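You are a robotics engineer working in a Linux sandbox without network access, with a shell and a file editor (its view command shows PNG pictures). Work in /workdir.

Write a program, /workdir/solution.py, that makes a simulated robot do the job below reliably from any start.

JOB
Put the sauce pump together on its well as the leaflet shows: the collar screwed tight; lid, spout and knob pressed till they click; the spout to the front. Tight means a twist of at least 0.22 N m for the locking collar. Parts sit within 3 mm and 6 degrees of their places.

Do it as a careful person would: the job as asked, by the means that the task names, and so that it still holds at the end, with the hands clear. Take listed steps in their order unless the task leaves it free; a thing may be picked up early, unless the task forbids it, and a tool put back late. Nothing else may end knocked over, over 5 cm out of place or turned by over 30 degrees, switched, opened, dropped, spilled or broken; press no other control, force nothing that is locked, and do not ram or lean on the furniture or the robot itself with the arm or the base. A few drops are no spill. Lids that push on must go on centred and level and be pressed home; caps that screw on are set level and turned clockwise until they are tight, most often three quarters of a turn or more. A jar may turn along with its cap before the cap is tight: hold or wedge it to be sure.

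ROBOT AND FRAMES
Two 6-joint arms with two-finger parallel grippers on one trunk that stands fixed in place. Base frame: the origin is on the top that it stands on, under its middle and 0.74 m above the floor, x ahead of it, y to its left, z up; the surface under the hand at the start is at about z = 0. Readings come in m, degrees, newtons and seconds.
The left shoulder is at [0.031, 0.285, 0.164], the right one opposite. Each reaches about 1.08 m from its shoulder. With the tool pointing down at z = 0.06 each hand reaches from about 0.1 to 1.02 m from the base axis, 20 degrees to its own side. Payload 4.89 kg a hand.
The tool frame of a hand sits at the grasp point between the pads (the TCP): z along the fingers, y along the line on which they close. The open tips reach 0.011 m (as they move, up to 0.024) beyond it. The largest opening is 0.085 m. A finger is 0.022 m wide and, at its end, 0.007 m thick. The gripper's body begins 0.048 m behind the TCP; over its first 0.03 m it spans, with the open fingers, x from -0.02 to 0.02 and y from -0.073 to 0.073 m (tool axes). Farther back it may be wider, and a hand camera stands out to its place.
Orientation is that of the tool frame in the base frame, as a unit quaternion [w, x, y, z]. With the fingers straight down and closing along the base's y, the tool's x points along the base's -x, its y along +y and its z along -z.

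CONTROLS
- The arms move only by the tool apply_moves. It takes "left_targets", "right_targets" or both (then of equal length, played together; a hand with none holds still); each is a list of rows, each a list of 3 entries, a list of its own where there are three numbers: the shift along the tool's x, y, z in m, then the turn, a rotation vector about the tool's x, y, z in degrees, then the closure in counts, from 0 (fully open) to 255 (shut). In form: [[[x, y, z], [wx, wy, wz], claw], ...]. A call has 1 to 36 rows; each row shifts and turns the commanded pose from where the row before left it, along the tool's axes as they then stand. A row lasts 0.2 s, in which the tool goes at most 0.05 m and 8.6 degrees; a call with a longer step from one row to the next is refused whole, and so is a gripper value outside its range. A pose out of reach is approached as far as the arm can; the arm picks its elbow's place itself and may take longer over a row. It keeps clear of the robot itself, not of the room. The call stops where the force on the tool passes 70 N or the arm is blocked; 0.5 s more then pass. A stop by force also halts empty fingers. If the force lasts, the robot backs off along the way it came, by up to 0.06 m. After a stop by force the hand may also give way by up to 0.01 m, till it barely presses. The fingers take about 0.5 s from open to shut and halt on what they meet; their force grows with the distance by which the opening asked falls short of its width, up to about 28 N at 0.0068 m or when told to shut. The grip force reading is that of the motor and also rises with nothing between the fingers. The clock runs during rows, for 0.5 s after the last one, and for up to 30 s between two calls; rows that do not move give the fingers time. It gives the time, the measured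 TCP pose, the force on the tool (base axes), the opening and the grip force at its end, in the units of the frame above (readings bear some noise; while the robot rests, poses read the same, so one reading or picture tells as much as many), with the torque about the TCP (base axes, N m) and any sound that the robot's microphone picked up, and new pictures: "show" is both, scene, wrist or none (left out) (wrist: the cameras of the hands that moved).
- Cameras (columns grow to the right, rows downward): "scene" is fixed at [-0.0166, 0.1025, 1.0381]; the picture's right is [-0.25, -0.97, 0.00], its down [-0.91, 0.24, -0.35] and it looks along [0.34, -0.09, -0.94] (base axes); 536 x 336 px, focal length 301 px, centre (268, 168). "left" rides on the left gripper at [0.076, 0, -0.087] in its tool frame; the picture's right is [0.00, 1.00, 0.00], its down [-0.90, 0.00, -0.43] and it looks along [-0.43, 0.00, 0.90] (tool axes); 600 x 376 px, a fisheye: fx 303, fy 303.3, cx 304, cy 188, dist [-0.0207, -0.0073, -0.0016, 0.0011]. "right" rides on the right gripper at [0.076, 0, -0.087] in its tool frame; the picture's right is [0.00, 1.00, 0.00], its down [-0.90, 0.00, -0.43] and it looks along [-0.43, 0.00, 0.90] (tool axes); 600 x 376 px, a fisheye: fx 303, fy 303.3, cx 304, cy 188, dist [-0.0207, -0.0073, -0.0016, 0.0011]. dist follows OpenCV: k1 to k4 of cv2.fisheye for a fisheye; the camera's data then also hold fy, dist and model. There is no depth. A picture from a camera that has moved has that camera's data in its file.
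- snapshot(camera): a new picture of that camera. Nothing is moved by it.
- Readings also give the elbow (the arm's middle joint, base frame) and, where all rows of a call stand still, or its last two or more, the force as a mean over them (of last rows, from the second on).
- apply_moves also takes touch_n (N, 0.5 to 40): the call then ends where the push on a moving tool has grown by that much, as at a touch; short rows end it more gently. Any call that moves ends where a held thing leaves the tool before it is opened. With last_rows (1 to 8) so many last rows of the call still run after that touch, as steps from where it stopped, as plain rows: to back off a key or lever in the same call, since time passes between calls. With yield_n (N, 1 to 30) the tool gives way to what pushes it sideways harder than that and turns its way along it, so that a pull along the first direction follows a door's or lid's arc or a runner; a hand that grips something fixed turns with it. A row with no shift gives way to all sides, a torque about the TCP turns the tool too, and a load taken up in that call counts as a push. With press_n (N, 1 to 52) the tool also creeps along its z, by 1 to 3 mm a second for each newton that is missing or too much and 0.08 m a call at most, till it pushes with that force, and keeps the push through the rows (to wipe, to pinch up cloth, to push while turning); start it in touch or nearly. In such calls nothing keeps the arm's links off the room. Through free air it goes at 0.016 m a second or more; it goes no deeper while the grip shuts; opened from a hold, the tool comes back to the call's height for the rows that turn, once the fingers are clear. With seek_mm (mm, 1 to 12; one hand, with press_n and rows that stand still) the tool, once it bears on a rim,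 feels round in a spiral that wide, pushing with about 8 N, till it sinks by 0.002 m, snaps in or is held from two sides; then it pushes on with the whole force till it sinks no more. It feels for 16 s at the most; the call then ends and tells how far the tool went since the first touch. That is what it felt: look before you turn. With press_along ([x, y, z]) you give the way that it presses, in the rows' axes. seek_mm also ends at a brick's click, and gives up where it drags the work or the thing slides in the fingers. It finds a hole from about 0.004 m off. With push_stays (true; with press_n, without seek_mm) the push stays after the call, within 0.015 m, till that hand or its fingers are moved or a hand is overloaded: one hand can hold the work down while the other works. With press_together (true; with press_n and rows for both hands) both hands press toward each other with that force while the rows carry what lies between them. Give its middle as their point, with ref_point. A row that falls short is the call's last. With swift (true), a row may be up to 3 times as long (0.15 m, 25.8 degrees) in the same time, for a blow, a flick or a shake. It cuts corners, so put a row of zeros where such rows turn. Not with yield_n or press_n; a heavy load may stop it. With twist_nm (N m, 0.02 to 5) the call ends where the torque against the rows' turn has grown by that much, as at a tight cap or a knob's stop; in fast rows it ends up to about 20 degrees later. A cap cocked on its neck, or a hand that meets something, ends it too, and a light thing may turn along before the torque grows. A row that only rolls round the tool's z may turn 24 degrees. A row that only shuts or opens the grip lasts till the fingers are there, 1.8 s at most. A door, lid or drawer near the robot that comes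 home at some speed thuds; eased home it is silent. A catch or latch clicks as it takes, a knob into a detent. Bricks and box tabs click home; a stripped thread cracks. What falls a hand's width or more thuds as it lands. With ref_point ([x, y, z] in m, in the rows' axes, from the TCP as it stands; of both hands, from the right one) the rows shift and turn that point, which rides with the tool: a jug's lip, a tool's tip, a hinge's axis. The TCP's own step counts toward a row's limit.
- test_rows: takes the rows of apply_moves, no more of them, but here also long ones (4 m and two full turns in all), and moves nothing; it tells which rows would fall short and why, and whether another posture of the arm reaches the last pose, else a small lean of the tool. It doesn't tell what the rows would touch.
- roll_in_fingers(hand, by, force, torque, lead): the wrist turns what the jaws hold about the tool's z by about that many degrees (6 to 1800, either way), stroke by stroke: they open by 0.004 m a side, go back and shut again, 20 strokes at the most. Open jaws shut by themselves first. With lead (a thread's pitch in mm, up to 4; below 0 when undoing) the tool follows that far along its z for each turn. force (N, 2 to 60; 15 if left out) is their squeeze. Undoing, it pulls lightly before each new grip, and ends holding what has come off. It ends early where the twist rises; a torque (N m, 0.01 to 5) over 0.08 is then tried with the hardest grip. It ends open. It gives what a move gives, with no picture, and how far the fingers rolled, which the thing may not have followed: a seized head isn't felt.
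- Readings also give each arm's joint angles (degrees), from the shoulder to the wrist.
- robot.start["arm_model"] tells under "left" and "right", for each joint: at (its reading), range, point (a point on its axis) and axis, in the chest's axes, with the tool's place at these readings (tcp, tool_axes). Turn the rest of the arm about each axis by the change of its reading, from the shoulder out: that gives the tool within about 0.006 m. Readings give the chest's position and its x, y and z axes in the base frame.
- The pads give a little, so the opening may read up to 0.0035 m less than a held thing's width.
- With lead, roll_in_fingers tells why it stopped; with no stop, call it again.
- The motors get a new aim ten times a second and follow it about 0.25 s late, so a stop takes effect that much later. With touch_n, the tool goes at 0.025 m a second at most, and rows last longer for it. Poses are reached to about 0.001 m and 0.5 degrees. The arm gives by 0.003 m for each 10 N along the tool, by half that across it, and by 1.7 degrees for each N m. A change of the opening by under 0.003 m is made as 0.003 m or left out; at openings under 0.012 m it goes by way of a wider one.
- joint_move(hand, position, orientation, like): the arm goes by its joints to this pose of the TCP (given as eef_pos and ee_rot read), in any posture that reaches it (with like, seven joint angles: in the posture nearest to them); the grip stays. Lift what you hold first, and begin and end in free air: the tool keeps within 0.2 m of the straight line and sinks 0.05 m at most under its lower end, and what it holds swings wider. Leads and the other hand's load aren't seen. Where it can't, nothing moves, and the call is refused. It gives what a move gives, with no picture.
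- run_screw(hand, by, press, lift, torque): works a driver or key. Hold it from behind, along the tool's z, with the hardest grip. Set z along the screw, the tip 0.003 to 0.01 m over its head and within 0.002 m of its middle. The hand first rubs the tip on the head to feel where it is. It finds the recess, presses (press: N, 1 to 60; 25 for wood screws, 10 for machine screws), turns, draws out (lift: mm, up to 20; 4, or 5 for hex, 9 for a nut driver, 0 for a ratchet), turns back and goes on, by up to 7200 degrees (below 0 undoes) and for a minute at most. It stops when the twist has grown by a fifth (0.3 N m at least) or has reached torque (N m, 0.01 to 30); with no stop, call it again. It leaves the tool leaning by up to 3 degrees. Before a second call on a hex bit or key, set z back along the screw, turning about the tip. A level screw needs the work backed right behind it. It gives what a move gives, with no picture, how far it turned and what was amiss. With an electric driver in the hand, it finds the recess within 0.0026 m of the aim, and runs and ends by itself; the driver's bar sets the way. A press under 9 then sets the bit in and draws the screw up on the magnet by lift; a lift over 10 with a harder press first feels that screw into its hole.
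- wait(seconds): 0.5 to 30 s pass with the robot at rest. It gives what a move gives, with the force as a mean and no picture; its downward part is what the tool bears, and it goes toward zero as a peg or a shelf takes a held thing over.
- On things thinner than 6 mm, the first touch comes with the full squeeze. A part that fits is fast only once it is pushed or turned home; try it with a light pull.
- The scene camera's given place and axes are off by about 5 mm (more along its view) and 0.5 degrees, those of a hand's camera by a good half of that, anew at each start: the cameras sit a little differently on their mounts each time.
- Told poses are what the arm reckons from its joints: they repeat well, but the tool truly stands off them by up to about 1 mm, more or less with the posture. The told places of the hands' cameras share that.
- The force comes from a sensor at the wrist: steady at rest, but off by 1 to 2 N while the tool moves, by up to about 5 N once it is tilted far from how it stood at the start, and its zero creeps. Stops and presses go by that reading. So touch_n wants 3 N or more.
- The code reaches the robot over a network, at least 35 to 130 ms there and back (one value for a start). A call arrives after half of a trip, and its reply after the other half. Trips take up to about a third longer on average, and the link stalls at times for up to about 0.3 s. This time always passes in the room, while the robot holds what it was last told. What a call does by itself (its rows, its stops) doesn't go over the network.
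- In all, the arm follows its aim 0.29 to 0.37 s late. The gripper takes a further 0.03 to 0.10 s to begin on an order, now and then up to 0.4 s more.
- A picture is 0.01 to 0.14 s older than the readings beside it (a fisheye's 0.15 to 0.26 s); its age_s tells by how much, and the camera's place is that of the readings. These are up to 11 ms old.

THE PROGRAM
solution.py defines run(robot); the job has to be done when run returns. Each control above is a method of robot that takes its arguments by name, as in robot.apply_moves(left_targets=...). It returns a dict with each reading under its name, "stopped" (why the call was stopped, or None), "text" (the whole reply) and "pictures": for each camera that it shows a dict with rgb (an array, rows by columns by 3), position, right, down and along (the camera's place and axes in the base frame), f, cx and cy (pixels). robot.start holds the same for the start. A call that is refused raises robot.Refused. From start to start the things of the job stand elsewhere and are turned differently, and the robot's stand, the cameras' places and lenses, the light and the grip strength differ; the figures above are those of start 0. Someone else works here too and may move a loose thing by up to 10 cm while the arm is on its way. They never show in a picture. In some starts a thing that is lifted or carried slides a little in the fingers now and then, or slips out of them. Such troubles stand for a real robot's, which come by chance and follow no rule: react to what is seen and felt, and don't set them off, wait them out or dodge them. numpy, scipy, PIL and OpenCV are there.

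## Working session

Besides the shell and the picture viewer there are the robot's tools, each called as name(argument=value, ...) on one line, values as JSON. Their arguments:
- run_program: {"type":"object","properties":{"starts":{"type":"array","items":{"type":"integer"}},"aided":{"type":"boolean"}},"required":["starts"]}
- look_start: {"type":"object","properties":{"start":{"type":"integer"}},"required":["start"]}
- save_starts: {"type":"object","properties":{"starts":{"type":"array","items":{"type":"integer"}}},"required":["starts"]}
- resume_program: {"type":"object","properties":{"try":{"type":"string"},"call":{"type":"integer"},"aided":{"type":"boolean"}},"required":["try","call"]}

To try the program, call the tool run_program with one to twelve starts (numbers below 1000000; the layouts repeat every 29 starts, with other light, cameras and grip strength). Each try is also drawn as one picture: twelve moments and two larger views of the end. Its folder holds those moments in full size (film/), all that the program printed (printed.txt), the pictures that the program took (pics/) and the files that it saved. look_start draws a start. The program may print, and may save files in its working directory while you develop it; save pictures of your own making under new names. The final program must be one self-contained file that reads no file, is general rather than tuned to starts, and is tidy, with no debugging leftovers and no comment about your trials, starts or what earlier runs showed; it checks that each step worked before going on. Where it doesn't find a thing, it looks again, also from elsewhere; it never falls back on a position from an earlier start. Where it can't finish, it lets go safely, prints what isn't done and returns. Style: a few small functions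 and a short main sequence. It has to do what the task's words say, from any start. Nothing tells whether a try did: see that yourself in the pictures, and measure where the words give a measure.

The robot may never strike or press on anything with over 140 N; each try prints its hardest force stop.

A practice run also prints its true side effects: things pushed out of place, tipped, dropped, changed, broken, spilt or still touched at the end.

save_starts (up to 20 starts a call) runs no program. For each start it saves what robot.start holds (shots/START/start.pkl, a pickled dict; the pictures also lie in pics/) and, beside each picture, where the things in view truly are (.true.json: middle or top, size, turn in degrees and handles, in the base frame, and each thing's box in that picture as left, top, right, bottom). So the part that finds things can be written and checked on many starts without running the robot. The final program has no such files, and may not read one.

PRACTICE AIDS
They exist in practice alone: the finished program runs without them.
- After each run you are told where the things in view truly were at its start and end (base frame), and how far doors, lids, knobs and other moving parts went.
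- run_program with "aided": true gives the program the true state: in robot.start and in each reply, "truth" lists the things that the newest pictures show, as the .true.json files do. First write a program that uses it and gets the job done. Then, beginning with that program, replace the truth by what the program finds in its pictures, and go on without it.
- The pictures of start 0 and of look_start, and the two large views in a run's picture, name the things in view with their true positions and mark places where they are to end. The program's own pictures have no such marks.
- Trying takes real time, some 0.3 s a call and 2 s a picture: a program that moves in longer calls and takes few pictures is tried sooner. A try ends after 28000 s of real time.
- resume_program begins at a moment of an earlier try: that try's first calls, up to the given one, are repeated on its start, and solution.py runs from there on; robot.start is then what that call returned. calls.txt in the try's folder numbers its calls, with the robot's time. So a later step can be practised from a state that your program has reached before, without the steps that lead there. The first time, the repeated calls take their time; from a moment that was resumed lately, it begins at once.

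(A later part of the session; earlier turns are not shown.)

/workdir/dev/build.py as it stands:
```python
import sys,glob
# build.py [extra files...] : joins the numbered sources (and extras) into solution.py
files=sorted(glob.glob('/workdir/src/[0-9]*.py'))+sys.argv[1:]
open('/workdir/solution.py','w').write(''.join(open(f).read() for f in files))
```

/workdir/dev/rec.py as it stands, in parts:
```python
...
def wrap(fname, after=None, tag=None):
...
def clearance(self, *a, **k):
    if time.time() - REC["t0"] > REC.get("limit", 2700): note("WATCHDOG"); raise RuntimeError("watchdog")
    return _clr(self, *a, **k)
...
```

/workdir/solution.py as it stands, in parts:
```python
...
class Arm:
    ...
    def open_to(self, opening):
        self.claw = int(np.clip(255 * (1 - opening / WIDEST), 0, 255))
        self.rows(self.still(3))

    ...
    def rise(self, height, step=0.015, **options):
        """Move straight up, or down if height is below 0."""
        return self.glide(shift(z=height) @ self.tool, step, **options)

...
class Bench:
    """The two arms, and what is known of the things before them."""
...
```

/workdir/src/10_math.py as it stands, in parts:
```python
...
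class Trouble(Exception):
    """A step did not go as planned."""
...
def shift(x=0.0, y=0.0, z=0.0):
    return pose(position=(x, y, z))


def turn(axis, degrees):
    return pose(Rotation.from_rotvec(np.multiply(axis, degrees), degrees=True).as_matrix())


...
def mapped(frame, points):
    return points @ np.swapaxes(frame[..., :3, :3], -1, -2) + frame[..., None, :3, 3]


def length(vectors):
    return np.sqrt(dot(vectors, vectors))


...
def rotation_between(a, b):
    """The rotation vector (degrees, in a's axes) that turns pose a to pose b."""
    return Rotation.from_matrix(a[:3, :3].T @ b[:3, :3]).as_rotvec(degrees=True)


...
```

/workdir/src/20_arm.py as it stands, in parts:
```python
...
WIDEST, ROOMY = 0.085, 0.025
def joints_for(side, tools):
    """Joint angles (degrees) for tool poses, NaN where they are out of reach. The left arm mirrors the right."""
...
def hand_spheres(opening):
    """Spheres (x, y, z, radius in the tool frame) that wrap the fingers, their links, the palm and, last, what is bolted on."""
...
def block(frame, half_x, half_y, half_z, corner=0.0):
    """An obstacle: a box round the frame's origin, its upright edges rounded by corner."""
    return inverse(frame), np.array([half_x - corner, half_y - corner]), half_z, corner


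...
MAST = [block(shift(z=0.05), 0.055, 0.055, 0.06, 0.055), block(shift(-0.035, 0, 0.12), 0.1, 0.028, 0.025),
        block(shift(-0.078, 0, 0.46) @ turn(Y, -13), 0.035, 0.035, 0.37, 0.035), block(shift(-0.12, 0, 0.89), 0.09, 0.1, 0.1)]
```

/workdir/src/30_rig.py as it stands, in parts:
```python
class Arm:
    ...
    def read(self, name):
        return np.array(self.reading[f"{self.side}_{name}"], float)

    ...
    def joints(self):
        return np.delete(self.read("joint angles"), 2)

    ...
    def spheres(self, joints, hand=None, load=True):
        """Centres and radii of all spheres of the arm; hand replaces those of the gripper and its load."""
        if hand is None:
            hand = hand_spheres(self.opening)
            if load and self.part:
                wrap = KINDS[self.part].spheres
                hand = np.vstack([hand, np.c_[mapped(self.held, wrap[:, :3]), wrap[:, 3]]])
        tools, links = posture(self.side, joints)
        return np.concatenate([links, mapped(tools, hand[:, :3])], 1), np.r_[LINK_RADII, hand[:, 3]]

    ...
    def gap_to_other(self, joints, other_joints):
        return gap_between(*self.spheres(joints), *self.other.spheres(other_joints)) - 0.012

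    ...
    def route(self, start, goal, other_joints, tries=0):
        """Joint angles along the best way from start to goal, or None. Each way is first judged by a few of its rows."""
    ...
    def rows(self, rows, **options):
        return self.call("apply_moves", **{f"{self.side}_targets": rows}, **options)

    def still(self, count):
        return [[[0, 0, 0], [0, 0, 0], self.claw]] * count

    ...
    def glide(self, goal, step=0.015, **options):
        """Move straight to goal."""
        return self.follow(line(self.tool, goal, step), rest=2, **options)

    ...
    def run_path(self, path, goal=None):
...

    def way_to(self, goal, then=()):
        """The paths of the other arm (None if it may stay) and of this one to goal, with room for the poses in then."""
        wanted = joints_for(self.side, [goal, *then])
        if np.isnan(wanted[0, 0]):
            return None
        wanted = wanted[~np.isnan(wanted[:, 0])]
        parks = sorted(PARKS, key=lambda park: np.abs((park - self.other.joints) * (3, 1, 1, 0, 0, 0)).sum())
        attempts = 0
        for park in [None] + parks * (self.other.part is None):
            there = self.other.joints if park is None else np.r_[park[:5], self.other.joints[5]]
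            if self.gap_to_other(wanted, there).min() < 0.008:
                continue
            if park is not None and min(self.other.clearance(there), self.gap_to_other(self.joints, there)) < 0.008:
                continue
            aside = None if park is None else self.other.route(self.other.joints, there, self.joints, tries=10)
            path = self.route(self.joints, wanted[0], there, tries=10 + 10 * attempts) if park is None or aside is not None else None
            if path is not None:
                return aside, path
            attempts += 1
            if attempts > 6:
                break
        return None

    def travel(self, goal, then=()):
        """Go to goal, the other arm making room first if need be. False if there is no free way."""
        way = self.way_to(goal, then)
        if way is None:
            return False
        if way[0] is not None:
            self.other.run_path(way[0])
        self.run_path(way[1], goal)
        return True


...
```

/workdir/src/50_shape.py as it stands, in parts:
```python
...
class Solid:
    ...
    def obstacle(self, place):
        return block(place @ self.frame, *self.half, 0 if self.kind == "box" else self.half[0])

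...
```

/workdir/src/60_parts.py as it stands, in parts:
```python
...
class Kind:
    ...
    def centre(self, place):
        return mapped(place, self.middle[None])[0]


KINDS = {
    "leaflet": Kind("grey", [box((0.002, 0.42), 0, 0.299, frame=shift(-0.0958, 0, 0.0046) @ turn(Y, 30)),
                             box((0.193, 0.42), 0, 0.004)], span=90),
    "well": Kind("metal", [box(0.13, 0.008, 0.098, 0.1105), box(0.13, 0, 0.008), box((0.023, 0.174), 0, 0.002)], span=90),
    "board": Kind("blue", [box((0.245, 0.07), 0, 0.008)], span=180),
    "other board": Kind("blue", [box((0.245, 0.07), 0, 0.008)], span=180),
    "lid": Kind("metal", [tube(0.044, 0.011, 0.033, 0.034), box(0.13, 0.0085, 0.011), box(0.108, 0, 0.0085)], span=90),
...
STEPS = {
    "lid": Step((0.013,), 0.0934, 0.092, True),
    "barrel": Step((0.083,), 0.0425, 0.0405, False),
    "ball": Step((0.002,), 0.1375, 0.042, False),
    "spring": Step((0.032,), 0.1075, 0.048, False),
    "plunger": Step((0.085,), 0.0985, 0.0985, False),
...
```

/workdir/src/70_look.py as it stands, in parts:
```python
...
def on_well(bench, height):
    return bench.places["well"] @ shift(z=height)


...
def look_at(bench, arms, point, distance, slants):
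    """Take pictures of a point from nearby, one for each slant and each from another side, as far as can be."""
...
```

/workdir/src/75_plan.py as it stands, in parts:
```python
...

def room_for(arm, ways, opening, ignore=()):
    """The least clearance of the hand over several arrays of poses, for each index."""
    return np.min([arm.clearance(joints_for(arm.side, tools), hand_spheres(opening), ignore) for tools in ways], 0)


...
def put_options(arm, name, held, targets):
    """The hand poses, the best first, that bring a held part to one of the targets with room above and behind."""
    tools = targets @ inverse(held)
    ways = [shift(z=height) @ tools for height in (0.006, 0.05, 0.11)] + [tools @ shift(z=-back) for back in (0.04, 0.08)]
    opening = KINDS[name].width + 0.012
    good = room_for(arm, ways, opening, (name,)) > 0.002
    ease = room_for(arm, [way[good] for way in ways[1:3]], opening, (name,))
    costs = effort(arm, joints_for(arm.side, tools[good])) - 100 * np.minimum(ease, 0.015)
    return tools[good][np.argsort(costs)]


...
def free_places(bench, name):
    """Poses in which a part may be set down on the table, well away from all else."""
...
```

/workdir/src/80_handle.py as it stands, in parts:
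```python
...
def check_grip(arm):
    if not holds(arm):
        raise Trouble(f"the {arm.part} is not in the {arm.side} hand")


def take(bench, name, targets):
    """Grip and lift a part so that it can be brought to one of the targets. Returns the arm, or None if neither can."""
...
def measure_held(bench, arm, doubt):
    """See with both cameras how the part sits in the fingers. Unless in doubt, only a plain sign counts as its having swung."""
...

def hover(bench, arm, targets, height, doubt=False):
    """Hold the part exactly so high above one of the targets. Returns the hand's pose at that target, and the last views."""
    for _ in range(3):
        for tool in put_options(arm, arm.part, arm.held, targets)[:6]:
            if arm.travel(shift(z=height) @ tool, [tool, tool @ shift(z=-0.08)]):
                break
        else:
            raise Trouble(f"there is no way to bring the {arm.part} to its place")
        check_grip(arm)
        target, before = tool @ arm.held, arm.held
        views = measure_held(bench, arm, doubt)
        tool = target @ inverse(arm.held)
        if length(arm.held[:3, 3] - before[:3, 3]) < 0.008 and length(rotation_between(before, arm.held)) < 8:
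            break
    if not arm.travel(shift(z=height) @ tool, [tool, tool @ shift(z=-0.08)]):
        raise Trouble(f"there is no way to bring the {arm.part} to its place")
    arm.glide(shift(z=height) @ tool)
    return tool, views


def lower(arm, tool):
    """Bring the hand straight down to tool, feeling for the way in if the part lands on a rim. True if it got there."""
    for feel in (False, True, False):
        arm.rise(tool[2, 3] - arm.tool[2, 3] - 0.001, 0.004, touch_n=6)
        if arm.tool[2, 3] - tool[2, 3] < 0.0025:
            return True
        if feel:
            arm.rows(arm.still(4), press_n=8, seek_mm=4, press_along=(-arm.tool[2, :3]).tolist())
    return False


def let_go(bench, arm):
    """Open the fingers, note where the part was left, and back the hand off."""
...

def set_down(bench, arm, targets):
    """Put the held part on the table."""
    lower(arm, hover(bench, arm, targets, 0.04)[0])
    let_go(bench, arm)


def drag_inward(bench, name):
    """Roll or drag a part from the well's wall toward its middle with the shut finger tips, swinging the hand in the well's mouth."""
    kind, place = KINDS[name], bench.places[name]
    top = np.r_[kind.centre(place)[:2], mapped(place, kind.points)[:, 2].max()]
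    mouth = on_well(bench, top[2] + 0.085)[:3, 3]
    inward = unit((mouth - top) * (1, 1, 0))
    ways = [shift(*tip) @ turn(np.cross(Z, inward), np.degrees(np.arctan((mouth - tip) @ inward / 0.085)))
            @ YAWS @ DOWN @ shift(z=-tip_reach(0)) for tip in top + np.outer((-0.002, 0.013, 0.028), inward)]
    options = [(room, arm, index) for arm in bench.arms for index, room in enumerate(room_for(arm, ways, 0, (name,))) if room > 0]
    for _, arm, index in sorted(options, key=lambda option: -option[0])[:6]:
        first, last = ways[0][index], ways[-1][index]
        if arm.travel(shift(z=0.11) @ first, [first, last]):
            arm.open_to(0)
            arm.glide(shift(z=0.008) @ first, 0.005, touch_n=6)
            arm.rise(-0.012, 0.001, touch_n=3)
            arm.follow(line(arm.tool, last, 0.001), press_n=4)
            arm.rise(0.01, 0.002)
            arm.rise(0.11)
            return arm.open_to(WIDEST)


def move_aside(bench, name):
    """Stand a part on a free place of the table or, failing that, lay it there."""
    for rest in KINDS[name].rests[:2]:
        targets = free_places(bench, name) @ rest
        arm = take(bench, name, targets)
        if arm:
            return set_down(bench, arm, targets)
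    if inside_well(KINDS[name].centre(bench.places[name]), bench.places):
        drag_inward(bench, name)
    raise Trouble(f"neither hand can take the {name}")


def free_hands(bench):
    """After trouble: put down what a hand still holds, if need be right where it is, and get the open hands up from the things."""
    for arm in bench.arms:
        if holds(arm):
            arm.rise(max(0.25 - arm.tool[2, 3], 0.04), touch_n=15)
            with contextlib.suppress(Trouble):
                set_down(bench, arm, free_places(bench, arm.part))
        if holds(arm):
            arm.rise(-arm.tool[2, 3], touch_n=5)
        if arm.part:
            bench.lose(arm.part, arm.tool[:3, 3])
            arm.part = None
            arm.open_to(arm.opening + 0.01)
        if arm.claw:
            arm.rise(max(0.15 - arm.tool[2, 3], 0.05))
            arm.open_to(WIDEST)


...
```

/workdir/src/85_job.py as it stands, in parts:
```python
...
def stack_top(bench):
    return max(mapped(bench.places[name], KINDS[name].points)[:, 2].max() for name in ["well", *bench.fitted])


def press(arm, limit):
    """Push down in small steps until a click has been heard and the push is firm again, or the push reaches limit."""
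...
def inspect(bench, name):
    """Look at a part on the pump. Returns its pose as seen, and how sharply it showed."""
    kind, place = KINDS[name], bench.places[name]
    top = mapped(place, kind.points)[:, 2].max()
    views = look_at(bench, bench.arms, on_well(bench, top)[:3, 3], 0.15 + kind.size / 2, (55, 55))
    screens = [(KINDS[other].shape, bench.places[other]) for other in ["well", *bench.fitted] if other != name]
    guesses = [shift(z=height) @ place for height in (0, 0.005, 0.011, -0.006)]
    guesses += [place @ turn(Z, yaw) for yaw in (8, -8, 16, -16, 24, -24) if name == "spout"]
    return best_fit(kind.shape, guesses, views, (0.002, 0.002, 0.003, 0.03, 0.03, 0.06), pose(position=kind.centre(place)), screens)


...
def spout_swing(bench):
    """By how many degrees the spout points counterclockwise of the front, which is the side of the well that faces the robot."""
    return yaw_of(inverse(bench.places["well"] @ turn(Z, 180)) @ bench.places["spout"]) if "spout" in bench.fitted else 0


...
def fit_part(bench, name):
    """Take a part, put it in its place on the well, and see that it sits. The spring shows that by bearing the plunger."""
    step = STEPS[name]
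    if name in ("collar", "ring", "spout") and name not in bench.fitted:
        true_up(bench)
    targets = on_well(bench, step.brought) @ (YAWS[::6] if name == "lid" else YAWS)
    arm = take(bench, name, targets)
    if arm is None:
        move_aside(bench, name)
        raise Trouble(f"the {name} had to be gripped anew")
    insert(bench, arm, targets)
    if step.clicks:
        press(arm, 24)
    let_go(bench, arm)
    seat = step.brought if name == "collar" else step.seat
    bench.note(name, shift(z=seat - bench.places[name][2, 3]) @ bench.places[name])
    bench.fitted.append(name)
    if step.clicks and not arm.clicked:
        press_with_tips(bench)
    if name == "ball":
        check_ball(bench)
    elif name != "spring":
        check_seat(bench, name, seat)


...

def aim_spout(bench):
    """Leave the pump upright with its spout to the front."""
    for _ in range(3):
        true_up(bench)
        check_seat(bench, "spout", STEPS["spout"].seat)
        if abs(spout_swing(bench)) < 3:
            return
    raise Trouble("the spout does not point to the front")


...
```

```bash
cd /workdir; python3 - <<'E'
s=open('src/60_parts.py').read()
s=s.replace('''        return mapped(place, self.middle[None])[0]
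''','''        return mapped(place, self.middle[None])[0]

    def top(self, place):
        return mapped(place, self.points)[:, 2].max()

    def wrapped(self, place, grow=0.0):
        """Spheres (x, y, z, radius) that wrap it at place."""
        return np.c_[mapped(place, self.spheres[:, :3]), self.spheres[:, 3] + grow]
''')
open('src/60_parts.py','w').write(s)

s=open('src/30_rig.py').read()
s=s.replace('''                wrap = KINDS[self.part].spheres
                hand = np.vstack([hand, np.c_[mapped(self.held, wrap[:, :3]), wrap[:, 3]]])
''','''                hand = np.vstack([hand, KINDS[self.part].wrapped(self.held)])
''')
old=s[s.index("    def way_to"):s.index("    def travel")]
new='''    def parks(self):
        """Free postures in which the empty arm may wait, the nearest first."""
        parks = PARKS + (0, 0, 0, 0, 0, self.joints[5])
        parks = parks[(np.minimum(self.clearance(parks), self.gap_to_other(parks, self.other.joints)) > 0.008) & (self.part is None)]
        return list(parks[np.argsort(np.abs(parks - self.joints) @ (3, 1, 1, 0, 0, 0))])

    def make_room(self):
        """Go and wait elsewhere if the arm stands where something is going to be."""
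        if self.clearance(self.joints)[0] < 0.004:
            for park in self.parks():
                path = self.route(self.joints, park, self.other.joints)
                if path is not None:
                    return self.run_path(path)

    def way_to(self, goal, then=()):
        """The paths of the other arm (None if it may stay) and of this one to goal, with room for the poses in then."""
        wanted = joints_for(self.side, [goal, *then])
        if np.isnan(wanted[0, 0]):
            return None
        wanted, here = wanted[~np.isnan(wanted[:, 0])], self.other.joints
        stands = (there for there in [here, *self.other.parks()] if self.gap_to_other(wanted, there).min() > 0.008)
        for attempt, there in enumerate(itertools.islice(stands, 7)):
            aside = None if there is here else self.other.route(here, there, self.joints, tries=10)
            path = self.route(self.joints, wanted[0], there, tries=10 + 10 * attempt) if there is here or aside is not None else None
            if path is not None:
                return aside, path
        return None

'''
s=s.replace(old,new)
s=s[:s.index("\n\nPARKS = ")]
s=s.replace('''block(shift(-0.12, 0, 0.89), 0.09, 0.1, 0.1)]
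''','''block(shift(-0.12, 0, 0.89), 0.09, 0.1, 0.1)]
PARKS = np.array([[swing, lift, elbow, lift + elbow, 90, 0] for swing in range(-90, 61, 15)
                  for lift, elbow in ((-15, 100), (-25, 70), (-45, 115), (15, 65))])
''')
open('src/30_rig.py','w').write(s)

s=open('src/75_plan.py').read()
s=s.replace('''def room_for(arm, ways, opening, ignore=()):
    """The least clearance of the hand over several arrays of poses, for each index."""
    return np.min([arm.clearance(joints_for(arm.side, tools), hand_spheres(opening), ignore) for tools in ways], 0)
''','''def room_for(arm, ways, opening, ignore=(), load=None):
    """The least clearance of the hand, or of its load, over several arrays of poses, for each index."""
    spheres = hand_spheres(opening) if load is None else load
    return np.min([arm.clearance(joints_for(arm.side, tools), spheres, ignore) for tools in ways], 0)
''')
s=s.replace('''    good = room_for(arm, ways, opening, (name,)) > 0.002
''','''    good = room_for(arm, ways, opening, (name,)) > 0.002
    good[good] = room_for(arm, [way[good] for way in ways[:2]], opening, ("table", "well", *STEPS), KINDS[name].wrapped(held, 0.006)) > 0.002
''')
open('src/75_plan.py','w').write(s)

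s=open('src/80_handle.py').read()
old=s[s.index("def hover"):s.index("def lower")]
new='''def bring(arm, targets, height):
    """Carry the held part to so high above the best of the targets. Returns the hand's pose at that target."""
    for tool in put_options(arm, arm.part, arm.held, targets)[:6]:
        if arm.travel(shift(z=height) @ tool, [tool, tool @ shift(z=-0.08)]):
            check_grip(arm)
            return tool
    raise Trouble(f"there is no way to bring the {arm.part} to its place")


def hover(bench, arm, targets, height, doubt=False):
    """Hold the part exactly so high above one of the targets. Returns the hand's pose at that target, and the last views."""
    tool = bring(arm, targets, height)
    for _ in range(3):
        before, views = tool, measure_held(bench, arm, doubt)
        tool = bring(arm, targets, height)
        if length(tool[:3, 3] - before[:3, 3]) < 0.008 and length(rotation_between(before, tool)) < 8:
            break
    arm.glide(shift(z=height) @ tool)
    return tool, views


'''
s=s.replace(old,new)
old=s[s.index("def set_down"):s.index("def drag_inward")]
new='''def set_down(bench, arm):
    """Stand the held part on a free place of the table or, failing that, lay it there."""
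    for rest in KINDS[arm.part].rests:
        targets = free_places(bench, arm.part) @ rest
        if len(put_options(arm, arm.part, arm.held, targets)):
            lower(arm, hover(bench, arm, targets, 0.04)[0])
            return let_go(bench, arm)
    raise Trouble(f"there is no place to put the {arm.part} down")


'''
s=s.replace(old,new)
s=s.replace('''    """Stand a part on a free place of the table or, failing that, lay it there."""
    for rest in KINDS[name].rests[:2]:
        targets = free_places(bench, name) @ rest
        arm = take(bench, name, targets)
        if arm:
            return set_down(bench, arm, targets)
''','''    """Move a part to a free place of the table, if can be upright."""
    for rest in KINDS[name].rests[:2]:
        arm = take(bench, name, free_places(bench, name) @ rest)
        if arm:
            return set_down(bench, arm)
''')
s=s.replace("set_down(bench, arm, free_places(bench, arm.part))","set_down(bench, arm)")
s=s.replace("mapped(place, kind.points)[:, 2].max()]","kind.top(place)]")
open('src/80_handle.py','w').write(s)

s=open('src/85_job.py').read()
s=s.replace("mapped(bench.places[name], KINDS[name].points)[:, 2].max() for","KINDS[name].top(bench.places[name]) for")
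s=s.replace('''    top = mapped(place, kind.points)[:, 2].max()
    views = look_at(bench, bench.arms, on_well(bench, top)[:3, 3],''','''    views = look_at(bench, bench.arms, on_well(bench, kind.top(place))[:3, 3],''')
s=s.replace('''        press(arm, 24)
''','''        press(arm, 24)
        check_grip(arm)
''')
s=s.replace('''def aim_spout(bench):
    """Leave the pump upright with its spout to the front."""
    for _ in range(3):
''','''def aim_spout(bench):
    """Leave the pump upright with its spout to the front, both arms keeping out of the spout's way."""
    for _ in range(3):
        bench.obstacles["spout"] = [solid.obstacle(bench.places["spout"] @ turn(Z, -swing))
                                    for swing in np.linspace(0, spout_swing(bench), 6) for solid in KINDS["spout"].shape]
        for arm in bench.arms:
            arm.make_room()
''')
open('src/85_job.py','w').write(s)
E
python3 dev/build.py dev/rec.py; awk '/> fit_part barrel/{f=1} f&&/STATE barrel/{exit} f' runs/037_start61/log.txt | grep -v "  view" | cut -c1-250 | tail -22;  awk '/> screw_collar/{f=1} f&&/> fit_part ring/{exit} f' runs/037_start61/log.txt | grep -v "  view" | cut -c1-170 | tail -32
```

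```text
  669   #89 l {'left_': 8} c 255 tcp [146.7 598.2 161.5] F [-0.1  0.9 -1. ] Tz 0.02 o 41.4 q6 122.4 | 
  684   #90 l {'left_': 23} c 255 tcp [308.2 247.2 246.1] F [ 0.3  0.4 -0.9] Tz 0.04 o 41.4 q6 124.7 | 
  684 > measure_held held_barrel
  695   #92 r {'right': 11} c 0 tcp [259.9 169.  239.5] F [ 0.2 -1.  -1.9] Tz 0.08 o 85.0 q6 -1.5 | 
  698 best_fit 2 [307.9 250.4 138.5] t0.3 y-105 -> [307.  250.1 140.3] t0.3 y-105 0.47 ['TRUE [307. 251. 187.] t1 y-7.0 foot 0.139']
  698 best_fit 2 [307.9 250.4 138.5] t0.3 y-105 -> [307.  250.  140.4] t0.3 y-106 0.47 ['TRUE [307. 251. 187.] t1 y-7.0 foot 0.139']
  707   #94 r {'right': 11} c 0 tcp [134.7 -22.9 367. ] F [-0.7  0.2 -0.8] Tz -0.01 o 85.0 q6 -1.9 | 
  711   #95 l {'left_': 3} c 255 tcp [309.7 246.8 244.6] F [ 0.  -0.3 -0.9] Tz -0.01 o 41.4 q6 125.0 | 
  715   #96 l {'left_': 3} c 255 tcp [308.8 246.7 244.7] F [-0.2 -0.7 -0.3] Tz -0.01 o 41.4 q6 125.1 | 
  728   #97 l {'left_': 27, 'touch': 6} c 255 tcp [308.4 246.9 162.5] F [ 0.3 -0.9 -1.1] Tz 0.0 o 41.4 q6 125.0 | stopped in row 24 (left hand): the force on the tool changed by as much as was asked; the commanded pose now lies on the row's line, as 
  731   #98 l {'left_': 6, 'touch': 6} c 255 tcp [308.1 246.4 161.7] F [ 0.4 -1.4 -1.4] Tz -0.01 o 41.4 q6 125.3 | stopped in row 3 (left hand): the force on the tool changed by as much as was asked; the commanded pose now lies on the row's line, as 
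  755   #99 l {'left_': 4, 'press': [0.26, 0.02, 0.97], 'seek_': 4} c 255 tcp [309.5 245.2 147. ] F [-1.7 -1.   1.7] Tz -0.01 o 41.4 q6 125.2 | the left tool went since the first touch: [0.0014, -0.001, -0.0002] / stopped in row 4 (left hand): it san
  759   #100 l {'left_': 3, 'touch': 6} c 255 tcp [309.5 245.2 147. ] F [-1.2 -1.1  1.2] Tz 0.0 o 41.4 q6 125.2 | 
  759 lower True -1.3
  761   #101 l {'left_': 3} c 94 tcp [309.5 245.2 147. ] F [-0.5 -0.5  0.7] Tz -0.02 o 54.0 q6 125.2 | 
  765   #102 l {'left_': 8} c 94 tcp [315.5 225.1 224.1] F [ 0.  -0.8 -0.1] Tz -0.01 o 54.0 q6 128.1 | 
  767   #103 l {'left_': 3} c 0 tcp [315.5 225.1 224. ] F [-0.1 -0.8  0. ] Tz -0.02 o 85.0 q6 128.1 | 
  767 > inspect on_barrel
  773   #104 l {'left_': 9} c 0 tcp [295.1 203.5 229.1] F [ 0.4 -2.2  0.9] Tz 0.1 o 85.0 q6 124.2 | 
  788   #106 l {'left_': 36} c 0 tcp [319.8 261.9 214.4] F [-0.7  2.   0.2] Tz 0.17 o 85.0 q6 -91.5 | 
  794   #107 l {'left_': 14} c 0 tcp [349.3 274.3 230. ] F [-1.1  2.5  0.6] Tz 0.25 o 85.0 q6 -163.0 | 
  796 best_fit 2 [307.1 248.5  40.5] t0.7 y-105 -> [307.4 250.3  39.9] t0.8 y-105 0.39 ['TRUE [308. 249.  88.] t0 y-7.0 foot 0.04']
 1462   #260 r {'right': 23} c 64 tcp [307.9 250.7 156. ] F [0.  0.  0.1] Tz 0.0 o 63.8 q6 -79.9 | 
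 1463   #261 r {'right': 3} c 64 tcp [307.9 250.7 156. ] F [ 0.   0.1 -0.1] Tz 0.0 o 63.8 q6 -79.9 | 
 1466   #262 r {'right': 3} c 255 tcp [307.5 250.1 156.1] F [-2.9 -1.4  0.5] Tz -0.01 o 52.8 q6 -79.9 | 
 1481   #263 r {'right': 22, 'twist': 0.3} c 255 tcp [307.9 250.  155.1] F [0.2 0.2 0. ] Tz -0.31 o 52.8 q6 49.3 | stopped in row 18 (right hand): the torque grew by the 
 1485   #264 r {'right': 3} c 255 tcp [307.9 250.  155.1] F [ 0.1  0.5 -0.6] Tz 0.41 o 52.8 q6 49.9 | 
 1490   #265 r {'right': 3} c 255 tcp [307.9 250.  155.1] F [-0.3  0.1 -0.3] Tz 0.47 o 52.8 q6 51.7 | 
 1493   #266 r {'right': 3} c 64 tcp [307.9 250.  155. ] F [ 0.2  0.5 -0.6] Tz 0.0 o 63.5 q6 52.7 | 
 1501   #267 r {'right': 19} c 64 tcp [308.3 250.1 156.5] F [-0.5  0.3 -0.2] Tz 0.01 o 63.5 q6 -80.3 | 
 1505   #268 r {'right': 8} c 64 tcp [307.6 250.6 232.1] F [-0.6  0.6 -0.8] Tz 0.01 o 63.5 q6 -80.2 | 
 1507   #269 r {'right': 3} c 0 tcp [307.6 250.6 232.1] F [-0.6  0.7 -0.6] Tz 0.01 o 85.0 q6 -80.2 | 
 1507 > inspect on_collar
 1513   #270 r {'right': 9} c 0 tcp [334.3 234.8 221.1] F [-1.8 -2.7 -0.1] Tz -0.32 o 85.0 q6 -110.0 | 
 1526   #272 r {'right': 25} c 0 tcp [292.7 223.9 220.6] F [ 1.1 -0.5 -2.3] Tz 0.11 o 85.0 q6 -1.3 | 
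 1529 best_fit 2 [307.8 250.1 115. ] t0.0 y-0 -> [307.9 250.3 114.3] t1.5 y-0 0.53 ['TRUE [307. 250. 127.] t0 y-125.0 foot 0.115']
 1529 STATE screwed call 273 MB 405
 1529 > press_with_tips tips
 1533   #274 r {'right': 8} c 0 tcp [307.9 249.6 258.6] F [-0.6  0.3 -0.7] Tz 0.0 o 85.0 q6 -1.1 | 
 1536   #275 r {'right': 3} c 0 tcp [307.4 250.5 257.2] F [-0.2 -0.2 -0.8] Tz -0.01 o 85.0 q6 -0.5 | 
 1538   #276 r {'right': 3} c 237 tcp [307.4 250.5 257.2] F [-0.5  0.  -0.5] Tz -0.01 o 6.1 q6 -0.5 | 
 1544   #277 r {'right': 16, 'touch': 4} c 237 tcp [307.7 250.6 226.7] F [-0.4  0.1  0.4] Tz 0.03 o 6.1 q6 -0.5 | stopped in row 13 (right hand): the force on the tool ch
 1550   #278 r {'right': 3} c 237 tcp [307.7 250.6 226.6] F [-0.7  0.4  2.3] Tz 0.03 o 6.1 q6 -0.5 | 
 1555   #279 r {'right': 3} c 237 tcp [307.8 250.8 226.5] F [-0.7 -0.2  6. ] Tz 0.03 o 6.1 q6 -0.5 | 
 1560   #280 r {'right': 3} c 237 tcp [307.9 250.9 226.5] F [-0.9 -0.2  8.4] Tz 0.03 o 6.1 q6 -0.5 | 
 1565   #281 r {'right': 3} c 237 tcp [308.  251.  226.4] F [-0.8 -1.2 12.4] Tz 0.03 o 6.1 q6 -0.5 | 
 1570   #282 r {'right': 3} c 237 tcp [307.7 250.9 226.3] F [-0.3 -0.7 14.4] Tz 0.02 o 6.1 q6 -0.5 | 
 1575   #283 r {'right': 3} c 237 tcp [308.  251.  226.3] F [-1.  -2.3 18.1] Tz 0.02 o 6.1 q6 -0.5 | 
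 1579   #284 r {'right': 3} c 237 tcp [307.8 251.  226.2] F [-0.6 -1.8 20. ] Tz 0.01 o 6.1 q6 -0.5 | 
 1583   #285 r {'right': 3} c 237 tcp [308.1 251.1 226.2] F [-1.5 -2.6 22.2] Tz 0.02 o 6.1 q6 -0.5 | 
 1588   #286 r {'right': 3} c 237 tcp [307.9 251.  226.3] F [-1.3 -3.2 26. ] Tz 0.01 o 6.5 q6 -0.5 | 
 1592   #287 r {'right': 3} c 237 tcp [308.2 251.  226.3] F [-2.3 -4.6 28.4] Tz 0.02 o 6.5 q6 -0.5 | 
 1597   #288 r {'right': 7} c 237 tcp [308.1 250.9 271.7] F [-0.9 -0.3 -0.6] Tz -0.01 o 6.1 q6 -0.5 | 
 1599   #289 r {'right': 3} c 0 tcp [308.1 250.9 271.6] F [-0.5 -0.3 -0.4] Tz -0.02 o 85.0 q6 -0.5 | 
```

```bash
cd /workdir; for s in 61 74; do grep "heard" runs/037_start$s/log.txt | cut -c1-260; echo; done; awk '/> screw_collar/{f=1} f&&/#25[0-9] /{exit} f' runs/037_start61/log.txt | grep -v "  view" | cut -c1-150 | head -32; echo; awk '/> screw_collar/{f=1} f&&/> fit_part ring/{exit} f' runs/037_start74/log.txt | grep -v "  view" | cut -c1-150
```

```text
  572   #71 l {'left_': 3} c 255 tcp [308.6 250.4 126. ] F [-4.  -4.1 17.7] Tz -0.07 o 42.6 q6 67.4 | heard: snap
 1415   #252 r {'right': 3} c 255 tcp [307.9 250.4 157.2] F [-1.3  0.1  2.8] Tz -0.01 o 52.4 q6 -80.2 | heard: pop
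 1428   #254 r {'right': 3} c 64 tcp [308.6 249.9 155.7] F [-0.9  0.2  0.1] Tz 0.0 o 63.8 q6 80.2 | heard: snap
 1938   #371 l {'left_': 3} c 255 tcp [318.4 238.1 193.7] F [-0.1  1.3  7.3] Tz 0.05 o 28.1 q6 -0.1 | heard: snap
 2099   #408 r {'right': 3} c 255 tcp [308.2 250.6 252. ] F [-2.5 -1.1 19.1] Tz 0.0 o 37.6 q6 -150.6 | heard: snap

  495   #59 r {'right': 3} c 255 tcp [ 257.4 -199.6  127. ] F [-4.8 -1.8 15.6] Tz 0.04 o 44.1 q6 96.0 | heard: snap
  778   #113 l {'left_': 3} c 171 tcp [ 257.  -193.7  165. ] F [0.3 0.2 0. ] Tz 0.03 o 27.6 q6 -14.4 | heard: thud
 1302   #221 l {'left_': 3} c 255 tcp [ 259.4 -200.2  156.8] F [0.6 0.2 0. ] Tz 0.02 o 52.8 q6 80.1 | heard: pop
 1313   #223 l {'left_': 3} c 64 tcp [ 257.8 -200.9  155.5] F [ 0.3  0.1 -0.1] Tz 0.03 o 64.0 q6 -80.0 | heard: snap
 1930   #361 r {'right': 3} c 0 tcp [ 304.4 -280.   179. ] F [ 3.  -1.4 -3.5] Tz 0.28 o 85.0 q6 -6.9 | heard: thud
 2164   #423 l {'left_': 3} c 255 tcp [ 259.3 -200.3  224.9] F [ 0.3  1.1 11.2] Tz 0.08 o 28.0 q6 14.1 | heard: snap
 2377   #474 r {'right': 3} c 255 tcp [ 260.7 -196.2  254.2] F [-2.7 -1.2 17.2] Tz -0.07 o 37.4 q6 136.7 | heard: snap

 1325 > screw_collar screw
 1329   #224 l {'left_': 12} c 0 tcp [462.2 387.9 367.4] F [0.  0.1 0.1] Tz 0.0 o 85.0 q6 -155.8 | 
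 1331   #225 r {'right': 9} c 0 tcp [308.3 249.5 226.5] F [-0.4  0.1 -1. ] Tz 0.01 o 84.7 q6 14.1 | 
 1332   #226 r {'right': 3} c 0 tcp [307.9 250.3 225.2] F [-0.4  0.5 -0.9] Tz 0.02 o 84.7 q6 14.2 | 
 1333   #227 r {'right': 3} c 64 tcp [308.  250.3 225.1] F [-0.2  0.4 -1.1] Tz 0.02 o 63.8 q6 14.2 | 
 1334   #228 r {'right': 9} c 64 tcp [308.  250.3 225. ] F [-0.3  0.  -0.6] Tz 0.02 o 63.8 q6 -80.0 | 
 1337   #229 r {'right': 14, 'touch': 6} c 64 tcp [308.1 250.7 164.9] F [-0.6 -0.1 -0.2] Tz 0.02 o 63.8 q6 -79.9 | 
 1339   #230 r {'right': 17, 'touch': 3} c 64 tcp [308.2 250.7 154.7] F [-0.8  0.5  0.5] Tz 0.01 o 63.8 q6 -79.9 | stopped in row 14 (right hand): the
 1341   #231 r {'right': 3} c 64 tcp [308.2 250.7 155.7] F [-0.5  0.5 -0.1] Tz 0.02 o 63.8 q6 -79.9 | 
 1342   #232 r {'right': 3} c 255 tcp [307.8 250.2 156. ] F [-0.5  0.6 -0.2] Tz 0.02 o 52.8 q6 -79.9 | 
 1351   #233 r {'right': 22, 'twist': 0.3} c 255 tcp [309.  249.8 154.4] F [ 2.  -2.   1.2] Tz 0.09 o 52.8 q6 80.2 | 
 1353   #234 r {'right': 3} c 64 tcp [309.  249.8 154.5] F [-1.   0.9  0. ] Tz 0.01 o 63.8 q6 80.2 | 
 1359   #235 r {'right': 23} c 64 tcp [307.8 250.6 155.5] F [-0.6  0.3 -0.2] Tz 0.01 o 63.8 q6 -80.4 | 
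 1360   #236 r {'right': 3} c 64 tcp [307.6 250.6 156.8] F [-0.9  0.1 -0.3] Tz 0.0 o 63.8 q6 -80.4 | 
 1362   #237 r {'right': 3} c 255 tcp [307.5 250.5 157.2] F [-0.9  0.2 -0.2] Tz 0.0 o 52.4 q6 -80.4 | 
 1370   #238 r {'right': 23, 'twist': 0.3} c 255 tcp [309.2 249.6 155.6] F [ 3.9 -3.8  2.6] Tz 0.06 o 52.4 q6 80.3 | 
 1372   #239 r {'right': 3} c 64 tcp [309.2 249.5 155.6] F [-0.1  0.3 -0.5] Tz 0.01 o 63.5 q6 80.4 | 
 1376   #240 r {'right': 23} c 64 tcp [308.2 250.6 156. ] F [-0.5  0.5 -0.4] Tz -0.01 o 63.5 q6 -80.2 | 
 1376   #241 r {'right': 3} c 64 tcp [308.2 250.6 156.1] F [-0.5  0.2 -0.4] Tz -0.01 o 63.5 q6 -80.2 | 
 1379   #242 r {'right': 3} c 255 tcp [308.  250.4 156.3] F [-0.7 -0.1 -0.2] Tz 0.01 o 52.1 q6 -80.2 | 
 1387   #243 r {'right': 23, 'twist': 0.3} c 255 tcp [309.2 249.7 155.4] F [3.  0.2 1.9] Tz 0.02 o 52.1 q6 80.1 | 
 1389   #244 r {'right': 3} c 64 tcp [309.2 249.7 155.4] F [-1.   0.  -0.1] Tz -0.02 o 63.8 q6 80.2 | 
 1393   #245 r {'right': 23} c 64 tcp [307.8 250.7 156.9] F [-0.7  0.3 -0.4] Tz -0.01 o 63.8 q6 -80.3 | 
 1394   #246 r {'right': 3} c 64 tcp [307.8 250.8 155.7] F [-0.3  0.2 -0.8] Tz 0.0 o 63.8 q6 -80.3 | 
 1396   #247 r {'right': 3} c 255 tcp [307.5 250.5 156. ] F [-0.9  0.   2.4] Tz 0.0 o 52.8 q6 -80.3 | 
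 1404   #248 r {'right': 23, 'twist': 0.3} c 255 tcp [309.2 249.5 154.6] F [ 3.  -1.2  2.8] Tz 0.06 o 52.8 q6 80.0 | 
 1406   #249 r {'right': 3} c 64 tcp [309.2 249.5 154.6] F [-0.5  0.6 -0.2] Tz 0.02 o 63.8 q6 80.0 | 

 1219 > screw_collar screw
 1224   #208 r {'right': 12} c 0 tcp [ 440.2 -286.2  367.2] F [ 0.3  0.3 -0.3] Tz -0.05 o 84.7 q6 -156.5 | 
 1227   #209 l {'left_': 8} c 0 tcp [ 258.8 -199.8  226.5] F [ 0.2  0.1 -0.3] Tz 0.0 o 84.7 q6 30.7 | 
 1229   #210 l {'left_': 3} c 0 tcp [ 258.  -200.7  225.4] F [ 0.2  0.4 -0.1] Tz 0.03 o 84.7 q6 30.7 | 
 1232   #211 l {'left_': 3} c 64 tcp [ 258.1 -200.7  225.4] F [0.5 0.3 0.3] Tz 0.05 o 64.0 q6 30.7 | 
 1235   #212 l {'left_': 6} c 64 tcp [ 258.2 -200.8  225.3] F [ 0.2  0.2 -0.3] Tz 0.03 o 64.0 q6 79.7 | 
 1241   #213 l {'left_': 14, 'touch': 6} c 64 tcp [ 260.  -199.9  165.1] F [0.5 0.3 0. ] Tz 0.04 o 64.0 q6 79.5 | 
 1247   #214 l {'left_': 18, 'touch': 3} c 64 tcp [ 259.9 -200.2  155.2] F [0.4 0.4 1.2] Tz 0.03 o 64.0 q6 79.5 | stopped in row 15 (left hand): the f
 1251   #215 l {'left_': 3} c 64 tcp [ 260.1 -200.1  156.4] F [0.5 0.2 0.2] Tz 0.03 o 64.0 q6 79.5 | 
 1256   #216 l {'left_': 3} c 255 tcp [ 259.8 -199.3  156.4] F [2.1 3.3 0.3] Tz 0.02 o 51.1 q6 79.5 | 
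 1277   #217 l {'left_': 22, 'twist': 0.3} c 255 tcp [ 256.6 -201.2  155.1] F [-9.  -2.5  1.7] Tz 0.12 o 51.1 q6 -79.7 | 
 1285   #218 l {'left_': 3} c 64 tcp [ 256.6 -201.2  155.2] F [0.7 0.3 0.3] Tz 0.04 o 63.7 q6 -79.9 | 
 1297   #219 l {'left_': 22} c 64 tcp [ 259.1 -200.5  156.1] F [ 0.4  0.2 -0.2] Tz 0.02 o 63.7 q6 80.2 | 
 1298   #220 l {'left_': 3} c 64 tcp [ 259.5 -200.5  156.7] F [ 0.5  0.5 -0.2] Tz 0.02 o 63.7 q6 80.1 | 
 1302   #221 l {'left_': 3} c 255 tcp [ 259.4 -200.2  156.8] F [0.6 0.2 0. ] Tz 0.02 o 52.8 q6 80.1 | heard: pop
 1311   #222 l {'left_': 23, 'twist': 0.3} c 255 tcp [ 257.8 -200.9  155.6] F [-5.9 -2.2  2.3] Tz 0.07 o 52.8 q6 -79.9 | 
 1313   #223 l {'left_': 3} c 64 tcp [ 257.8 -200.9  155.5] F [ 0.3  0.1 -0.1] Tz 0.03 o 64.0 q6 -80.0 | heard: snap
 1318   #224 l {'left_': 23} c 64 tcp [ 259.6 -200.3  157. ] F [0.3 0.  0. ] Tz 0.03 o 64.0 q6 80.1 | 
 1318   #225 l {'left_': 3} c 64 tcp [ 259.6 -200.3  157. ] F [ 0.4  0.  -0.1] Tz 0.02 o 64.0 q6 80.1 | 
 1320   #226 l {'left_': 3} c 255 tcp [ 259.5 -199.9  157.3] F [0.  0.8 2.6] Tz 0.04 o 52.8 q6 80.1 | 
 1329   #227 l {'left_': 23, 'twist': 0.3} c 255 tcp [ 258.1 -200.7  155.8] F [-4.4  1.1  5.2] Tz 0.07 o 52.8 q6 -79.8 | 
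 1331   #228 l {'left_': 3} c 64 tcp [ 258.1 -200.7  155.8] F [0.3 0.1 0.1] Tz 0.03 o 63.7 q6 -79.9 | 
 1336   #229 l {'left_': 22} c 64 tcp [ 259.8 -200.5  155.8] F [ 0.6  0.2 -0.4] Tz 0.03 o 63.7 q6 80.2 | 
 1337   #230 l {'left_': 3} c 64 tcp [ 259.6 -200.3  156.8] F [ 0.6  0.2 -0.2] Tz 0.03 o 63.7 q6 80.1 | 
 1339   #231 l {'left_': 3} c 255 tcp [ 259.4 -199.9  157. ] F [ 0.2  0.2 -0.4] Tz 0.04 o 51.1 q6 80.2 | 
 1349   #232 l {'left_': 23, 'twist': 0.3} c 255 tcp [ 258.2 -200.7  155.9] F [-4.4  0.8  1.8] Tz 0.06 o 51.1 q6 -80.0 | 
 1351   #233 l {'left_': 3} c 64 tcp [ 258.1 -200.7  155.9] F [0.5 0.1 0.1] Tz 0.02 o 63.7 q6 -80.1 | 
 1356   #234 l {'left_': 23} c 64 tcp [ 259.5 -200.3  156.8] F [ 0.4 -0.1 -0.1] Tz 0.02 o 63.7 q6 79.9 | 
 1357   #235 l {'left_': 3} c 64 tcp [ 259.5 -200.3  156.9] F [0.4 0.  0. ] Tz 0.03 o 63.7 q6 79.8 | 
 1359   #236 l {'left_': 3} c 255 tcp [ 259.4 -199.9  157.4] F [0.2 0.6 2.3] Tz 0.04 o 52.8 q6 79.8 | 
 1369   #237 l {'left_': 22, 'twist': 0.3} c 255 tcp [ 258.  -200.9  156.1] F [-5.4 -2.2  3.1] Tz 0.06 o 52.8 q6 -80.1 | 
 1371   #238 l {'left_': 3} c 64 tcp [ 257.9 -200.9  156.1] F [0.5 0.1 0.3] Tz 0.04 o 63.7 q6 -80.2 | 
 1376   #239 l {'left_': 23} c 64 tcp [ 259.9 -200.   156.7] F [0.5 0.6 0.1] Tz 0.02 o 63.7 q6 80.2 | 
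 1377   #240 l {'left_': 3} c 64 tcp [ 259.9 -200.   156.7] F [0.4 0.6 0.1] Tz 0.02 o 63.7 q6 80.1 | 
 1379   #241 l {'left_': 3} c 255 tcp [ 259.9 -199.9  157. ] F [0.6 0.4 0.3] Tz 0.03 o 52.8 q6 80.1 | 
 1393   #242 l {'left_': 23, 'twist': 0.3} c 255 tcp [ 257.9 -200.5  155.6] F [-5.8 -1.2  2.1] Tz 0.07 o 52.8 q6 -80.0 | 
 1398   #243 l {'left_': 3} c 64 tcp [ 257.9 -200.5  155.6] F [0.5 0.1 0. ] Tz 0.03 o 63.7 q6 -80.1 | 
 1405   #244 l {'left_': 23} c 64 tcp [ 259.9 -200.3  156.5] F [0.1 0.  0. ] Tz 0.03 o 63.7 q6 80.4 | 
 1406   #245 l {'left_': 3} c 64 tcp [ 259.9 -200.3  156.5] F [ 0.2  0.1 -0.1] Tz 0.02 o 63.7 q6 80.3 | 
 1408   #246 l {'left_': 3} c 255 tcp [ 259.8 -200.   156.7] F [ 0.3  0.4 -0.2] Tz 0.02 o 51.1 q6 80.3 | 
 1419   #247 l {'left_': 23, 'twist': 0.3} c 255 tcp [ 258.5 -200.2  155.9] F [1.5 2.1 1. ] Tz -0.29 o 51.1 q6 -48.7 | stopped in row 19 (left hand): 
 1422   #248 l {'left_': 3} c 255 tcp [ 258.5 -200.2  155.9] F [2.1 3.2 0.1] Tz 0.39 o 51.1 q6 -48.8 | 
 1424   #249 l {'left_': 3} c 255 tcp [ 258.5 -200.2  155.9] F [1.7 3.8 1.1] Tz 0.5 o 51.1 q6 -50.6 | 
 1426   #250 l {'left_': 3} c 64 tcp [ 258.  -201.3  156. ] F [0.4 0.4 0.5] Tz 0.01 o 64.4 q6 -51.5 | 
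 1429   #251 l {'left_': 19} c 64 tcp [ 258.1 -201.1  157.8] F [0.6 0.3 0.1] Tz 0.03 o 64.4 q6 80.2 | 
 1431   #252 l {'left_': 7} c 64 tcp [ 257.8 -200.9  232.3] F [ 0.   0.  -0.4] Tz 0.04 o 64.4 q6 80.1 | 
 1432   #253 l {'left_': 3} c 0 tcp [ 258.7 -201.3  232.2] F [ 0.   0.2 -0.2] Tz 0.02 o 85.0 q6 80.1 | 
 1432 > inspect on_collar
 1435   #254 l {'left_': 15} c 0 tcp [ 232.3 -184.8  221.9] F [ 1.7  0.2 -3.9] Tz -0.03 o 85.0 q6 34.6 | 
 1440   #256 r {'right': 13} c 0 tcp [ 284.6 -215.2  220.9] F [ 2.7 -1.1 -2.7] Tz 0.03 o 84.7 q6 -156.7 | 
 1442 best_fit 2 [ 258.7 -200.1  115. ] t0.0 y0 -> [ 259.3 -200.2  114.4] t1.0 y0 0.55 ['TRUE [ 259. -200.  127.] t0 y99.0 foot 0.115']
 1442 STATE screwed call 257 MB 403
 1442 > press_with_tips tips
 1446   #258 l {'left_': 11} c 0 tcp [135.5  24.2 366.7] F [ 0.6  0.3 -0.3] Tz 0.04 o 85.0 q6 34.2 | 
 1450   #259 r {'right': 10} c 0 tcp [ 259.1 -200.1  257.9] F [ 0.1 -0.2  0.1] Tz -0.05 o 84.7 q6 -158.8 | 
 1452   #260 r {'right': 3} c 0 tcp [ 259.1 -200.1  257.9] F [ 0.  -0.2 -0.1] Tz -0.04 o 84.7 q6 -158.8 | 
 1454   #261 r {'right': 3} c 237 tcp [ 259.1 -200.1  257.8] F [-0.1  0.1  0.5] Tz -0.02 o 6.6 q6 -159.2 | 
 1460   #262 r {'right': 16, 'touch': 4} c 237 tcp [ 258.7 -200.2  227.3] F [-0.2 -0.1  0.7] Tz 0.0 o 6.6 q6 -159.1 | stopped in row 13 (right hand): 
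 1466   #263 r {'right': 3} c 237 tcp [ 258.7 -200.2  227.2] F [-0.1  0.1  2.8] Tz -0.01 o 6.6 q6 -159.1 | 
 1471   #264 r {'right': 3} c 237 tcp [ 259.  -200.1  227.1] F [-0.6  0.   8.1] Tz -0.02 o 6.6 q6 -159.1 | 
 1476   #265 r {'right': 3} c 237 tcp [ 259.2 -199.9  226.9] F [-1.4 -0.2 10.6] Tz -0.02 o 6.6 q6 -159.1 | 
 1481   #266 r {'right': 3} c 237 tcp [ 259.  -200.2  226.7] F [-1.5  0.7 15.6] Tz -0.02 o 6.6 q6 -159.1 | 
 1490   #267 r {'right': 3} c 237 tcp [ 259.3 -200.   227. ] F [-0.4 -1.  18.2] Tz -0.04 o 4.6 q6 -159.2 | 
 1496   #268 r {'right': 3} c 237 tcp [ 259.4 -199.8  226.9] F [-0.5 -1.2 23.6] Tz -0.03 o 5.9 q6 -159.2 | 
 1502   #269 r {'right': 3} c 237 tcp [ 259.6 -199.9  226.9] F [-1.3 -1.5 26.2] Tz -0.03 o 6.3 q6 -159.3 | 
 1508   #270 r {'right': 3} c 237 tcp [ 259.6 -199.8  226.9] F [-1.9 -2.  30.8] Tz -0.03 o 6.3 q6 -159.2 | 
 1513   #271 r {'right': 3} c 237 tcp [ 259.6 -199.8  226.8] F [-2.3 -2.2 34. ] Tz -0.03 o 6.3 q6 -159.2 | 
 1518   #272 r {'right': 3} c 237 tcp [ 259.7 -199.7  226.8] F [-3.5 -2.6 39.2] Tz -0.05 o 6.3 q6 -159.1 | 
 1524   #273 r {'right': 7} c 237 tcp [ 258.2 -200.1  272.4] F [ 0.6 -0.3 -0.1] Tz -0.05 o 5.9 q6 -159.2 | 
 1527   #274 r {'right': 3} c 0 tcp [ 258.2 -200.1  272.3] F [ 0.3 -0.5 -0.3] Tz -0.04 o 84.7 q6 -159.2 | 
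```

```bash
cd /workdir; cp solution.py tmp/solution_dev.py; cat > tmp/poptest.py <<'E'

def run(robot):
    b = Bench(robot); arm = b.arms[0]; arm.claw = 64
    rng = np.random.default_rng(1); home = arm.tool; W = KINDS["collar"].width
    res = collections.defaultdict(str)
    def reseat():
        arm.rise(-0.008, 0.002); arm.rise(0.008, 0.002)
    for i in range(14):
        off = rng.uniform(-0.001, 0.001, 2) * (i > 0); roll = rng.uniform(-20, 20) * (i > 0)
        for v in ("shut", "two", "soft", "load"):
            arm.glide(shift(*off) @ home @ turn(Z, roll))
            arm.popped = arm.clicked = False
            if v == "two": arm.open_to(W + 0.003)
            if v == "load": arm.rise(-0.005, 0.002)
            arm.open_to(W - 0.003 if v == "soft" else 0)
            F = arm.read("force"); p = arm.popped
            arm.open_to(W + 0.012)
            if v == "load": arm.rise(0.005, 0.002)
            res[v] += "P" if p else "p" if arm.popped else "."
            if arm.popped and not arm.clicked:
                reseat(); res[v] += "s" if arm.clicked else "?"
            if i == 0: print(v, F)
    for v in res: print(v, res[v])
E
python3 dev/build.py tmp/poptest.py
```

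```text
(no output)
```

resume_program(try="037_start74", call=220, aided=true)

```text
start 74: the program ran to its end; ended at 882 s after 210 calls; force stops 0; side effects: none; picture: runs/038_start74/film.png
truly, at the start (base frame, m): pump barrel middle [0.006, -0.084, 0.048], turned 180.0 degrees; valve ball middle [0.286, 0.102, 0.008], turned 169.0 degrees; pump spring middle [0.28, -0.065, 0.025], turned 94.0 degrees; pump plunger middle [0.188, 0.134, 0.061], turned -92.0 degrees; portion ring middle [0.062, -0.24, 0.008], turned -93.0 degrees; well lid middle [0.34, -0.415, 0.017], turned 171.0 degrees; locking collar middle [0.118, -0.239, 0.013], turned 93.0 degrees; spout head middle [0.322, -0.602, 0.01], turned -172.0 degrees; pump knob middle [0.139, -0.685, 0.013], turned 37.0 degrees; leaflet middle [0.548, -0.252, 0.133], turned -90.0 degrees; drying board middle [0.185, 0.044, 0.012], turned -92.0 degrees; drying board middle [0.203, -0.46, 0.011], turned -90.0 degrees
truly, at the end (base frame, m): pump barrel middle [0.259, -0.201, 0.088], turned 121.0 degrees; valve ball middle [0.259, -0.201, 0.05], turned -150.0 degrees; pump spring middle [0.258, -0.201, 0.073], turned 74.0 degrees; pump plunger middle [0.258, -0.2, 0.151], turned -118.0 degrees; portion ring middle [0.062, -0.24, 0.008], turned -93.0 degrees; well lid middle [0.258, -0.201, 0.109], turned 180.0 degrees; locking collar middle [0.258, -0.201, 0.135], turned -54.0 degrees; spout head middle [0.322, -0.602, 0.01], turned -172.0 degrees; pump knob middle [0.139, -0.685, 0.013], turned 37.0 degrees; leaflet middle [0.548, -0.252, 0.133], turned -90.0 degrees; drying board middle [0.185, 0.044, 0.012], turned -92.0 degrees; drying board middle [0.203, -0.46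, 0.011], turned -90.0 degrees
shut [0.3 0.3 0.3]
two [0.3 0.5 0.1]
soft [-2.4  3.5  3.4]
load [-1.2  7.9  9.7]
shut P.............
two ..............
soft ..............
load ..............
```

```bash
cd /workdir; cat > tmp/poptest.py <<'E'

def run(robot):
    b = Bench(robot); arm = b.arms[0]; arm.claw = 64; W = KINDS["collar"].width
    def show(n, r): print(n, round(arm.opening * 1000, 1), arm.read("force"), arm.read("torque"), r["text"].partition("heard")[2][:30])
    for o in (W + 0.003, 0, W + 0.012, 0, W + 0.012):
        arm.claw = int(np.clip(255 * (1 - o / WIDEST), 0, 255)); show(o, arm.rows(arm.still(3)))
E
python3 dev/build.py tmp/poptest.py
```

```text
(no output)
```

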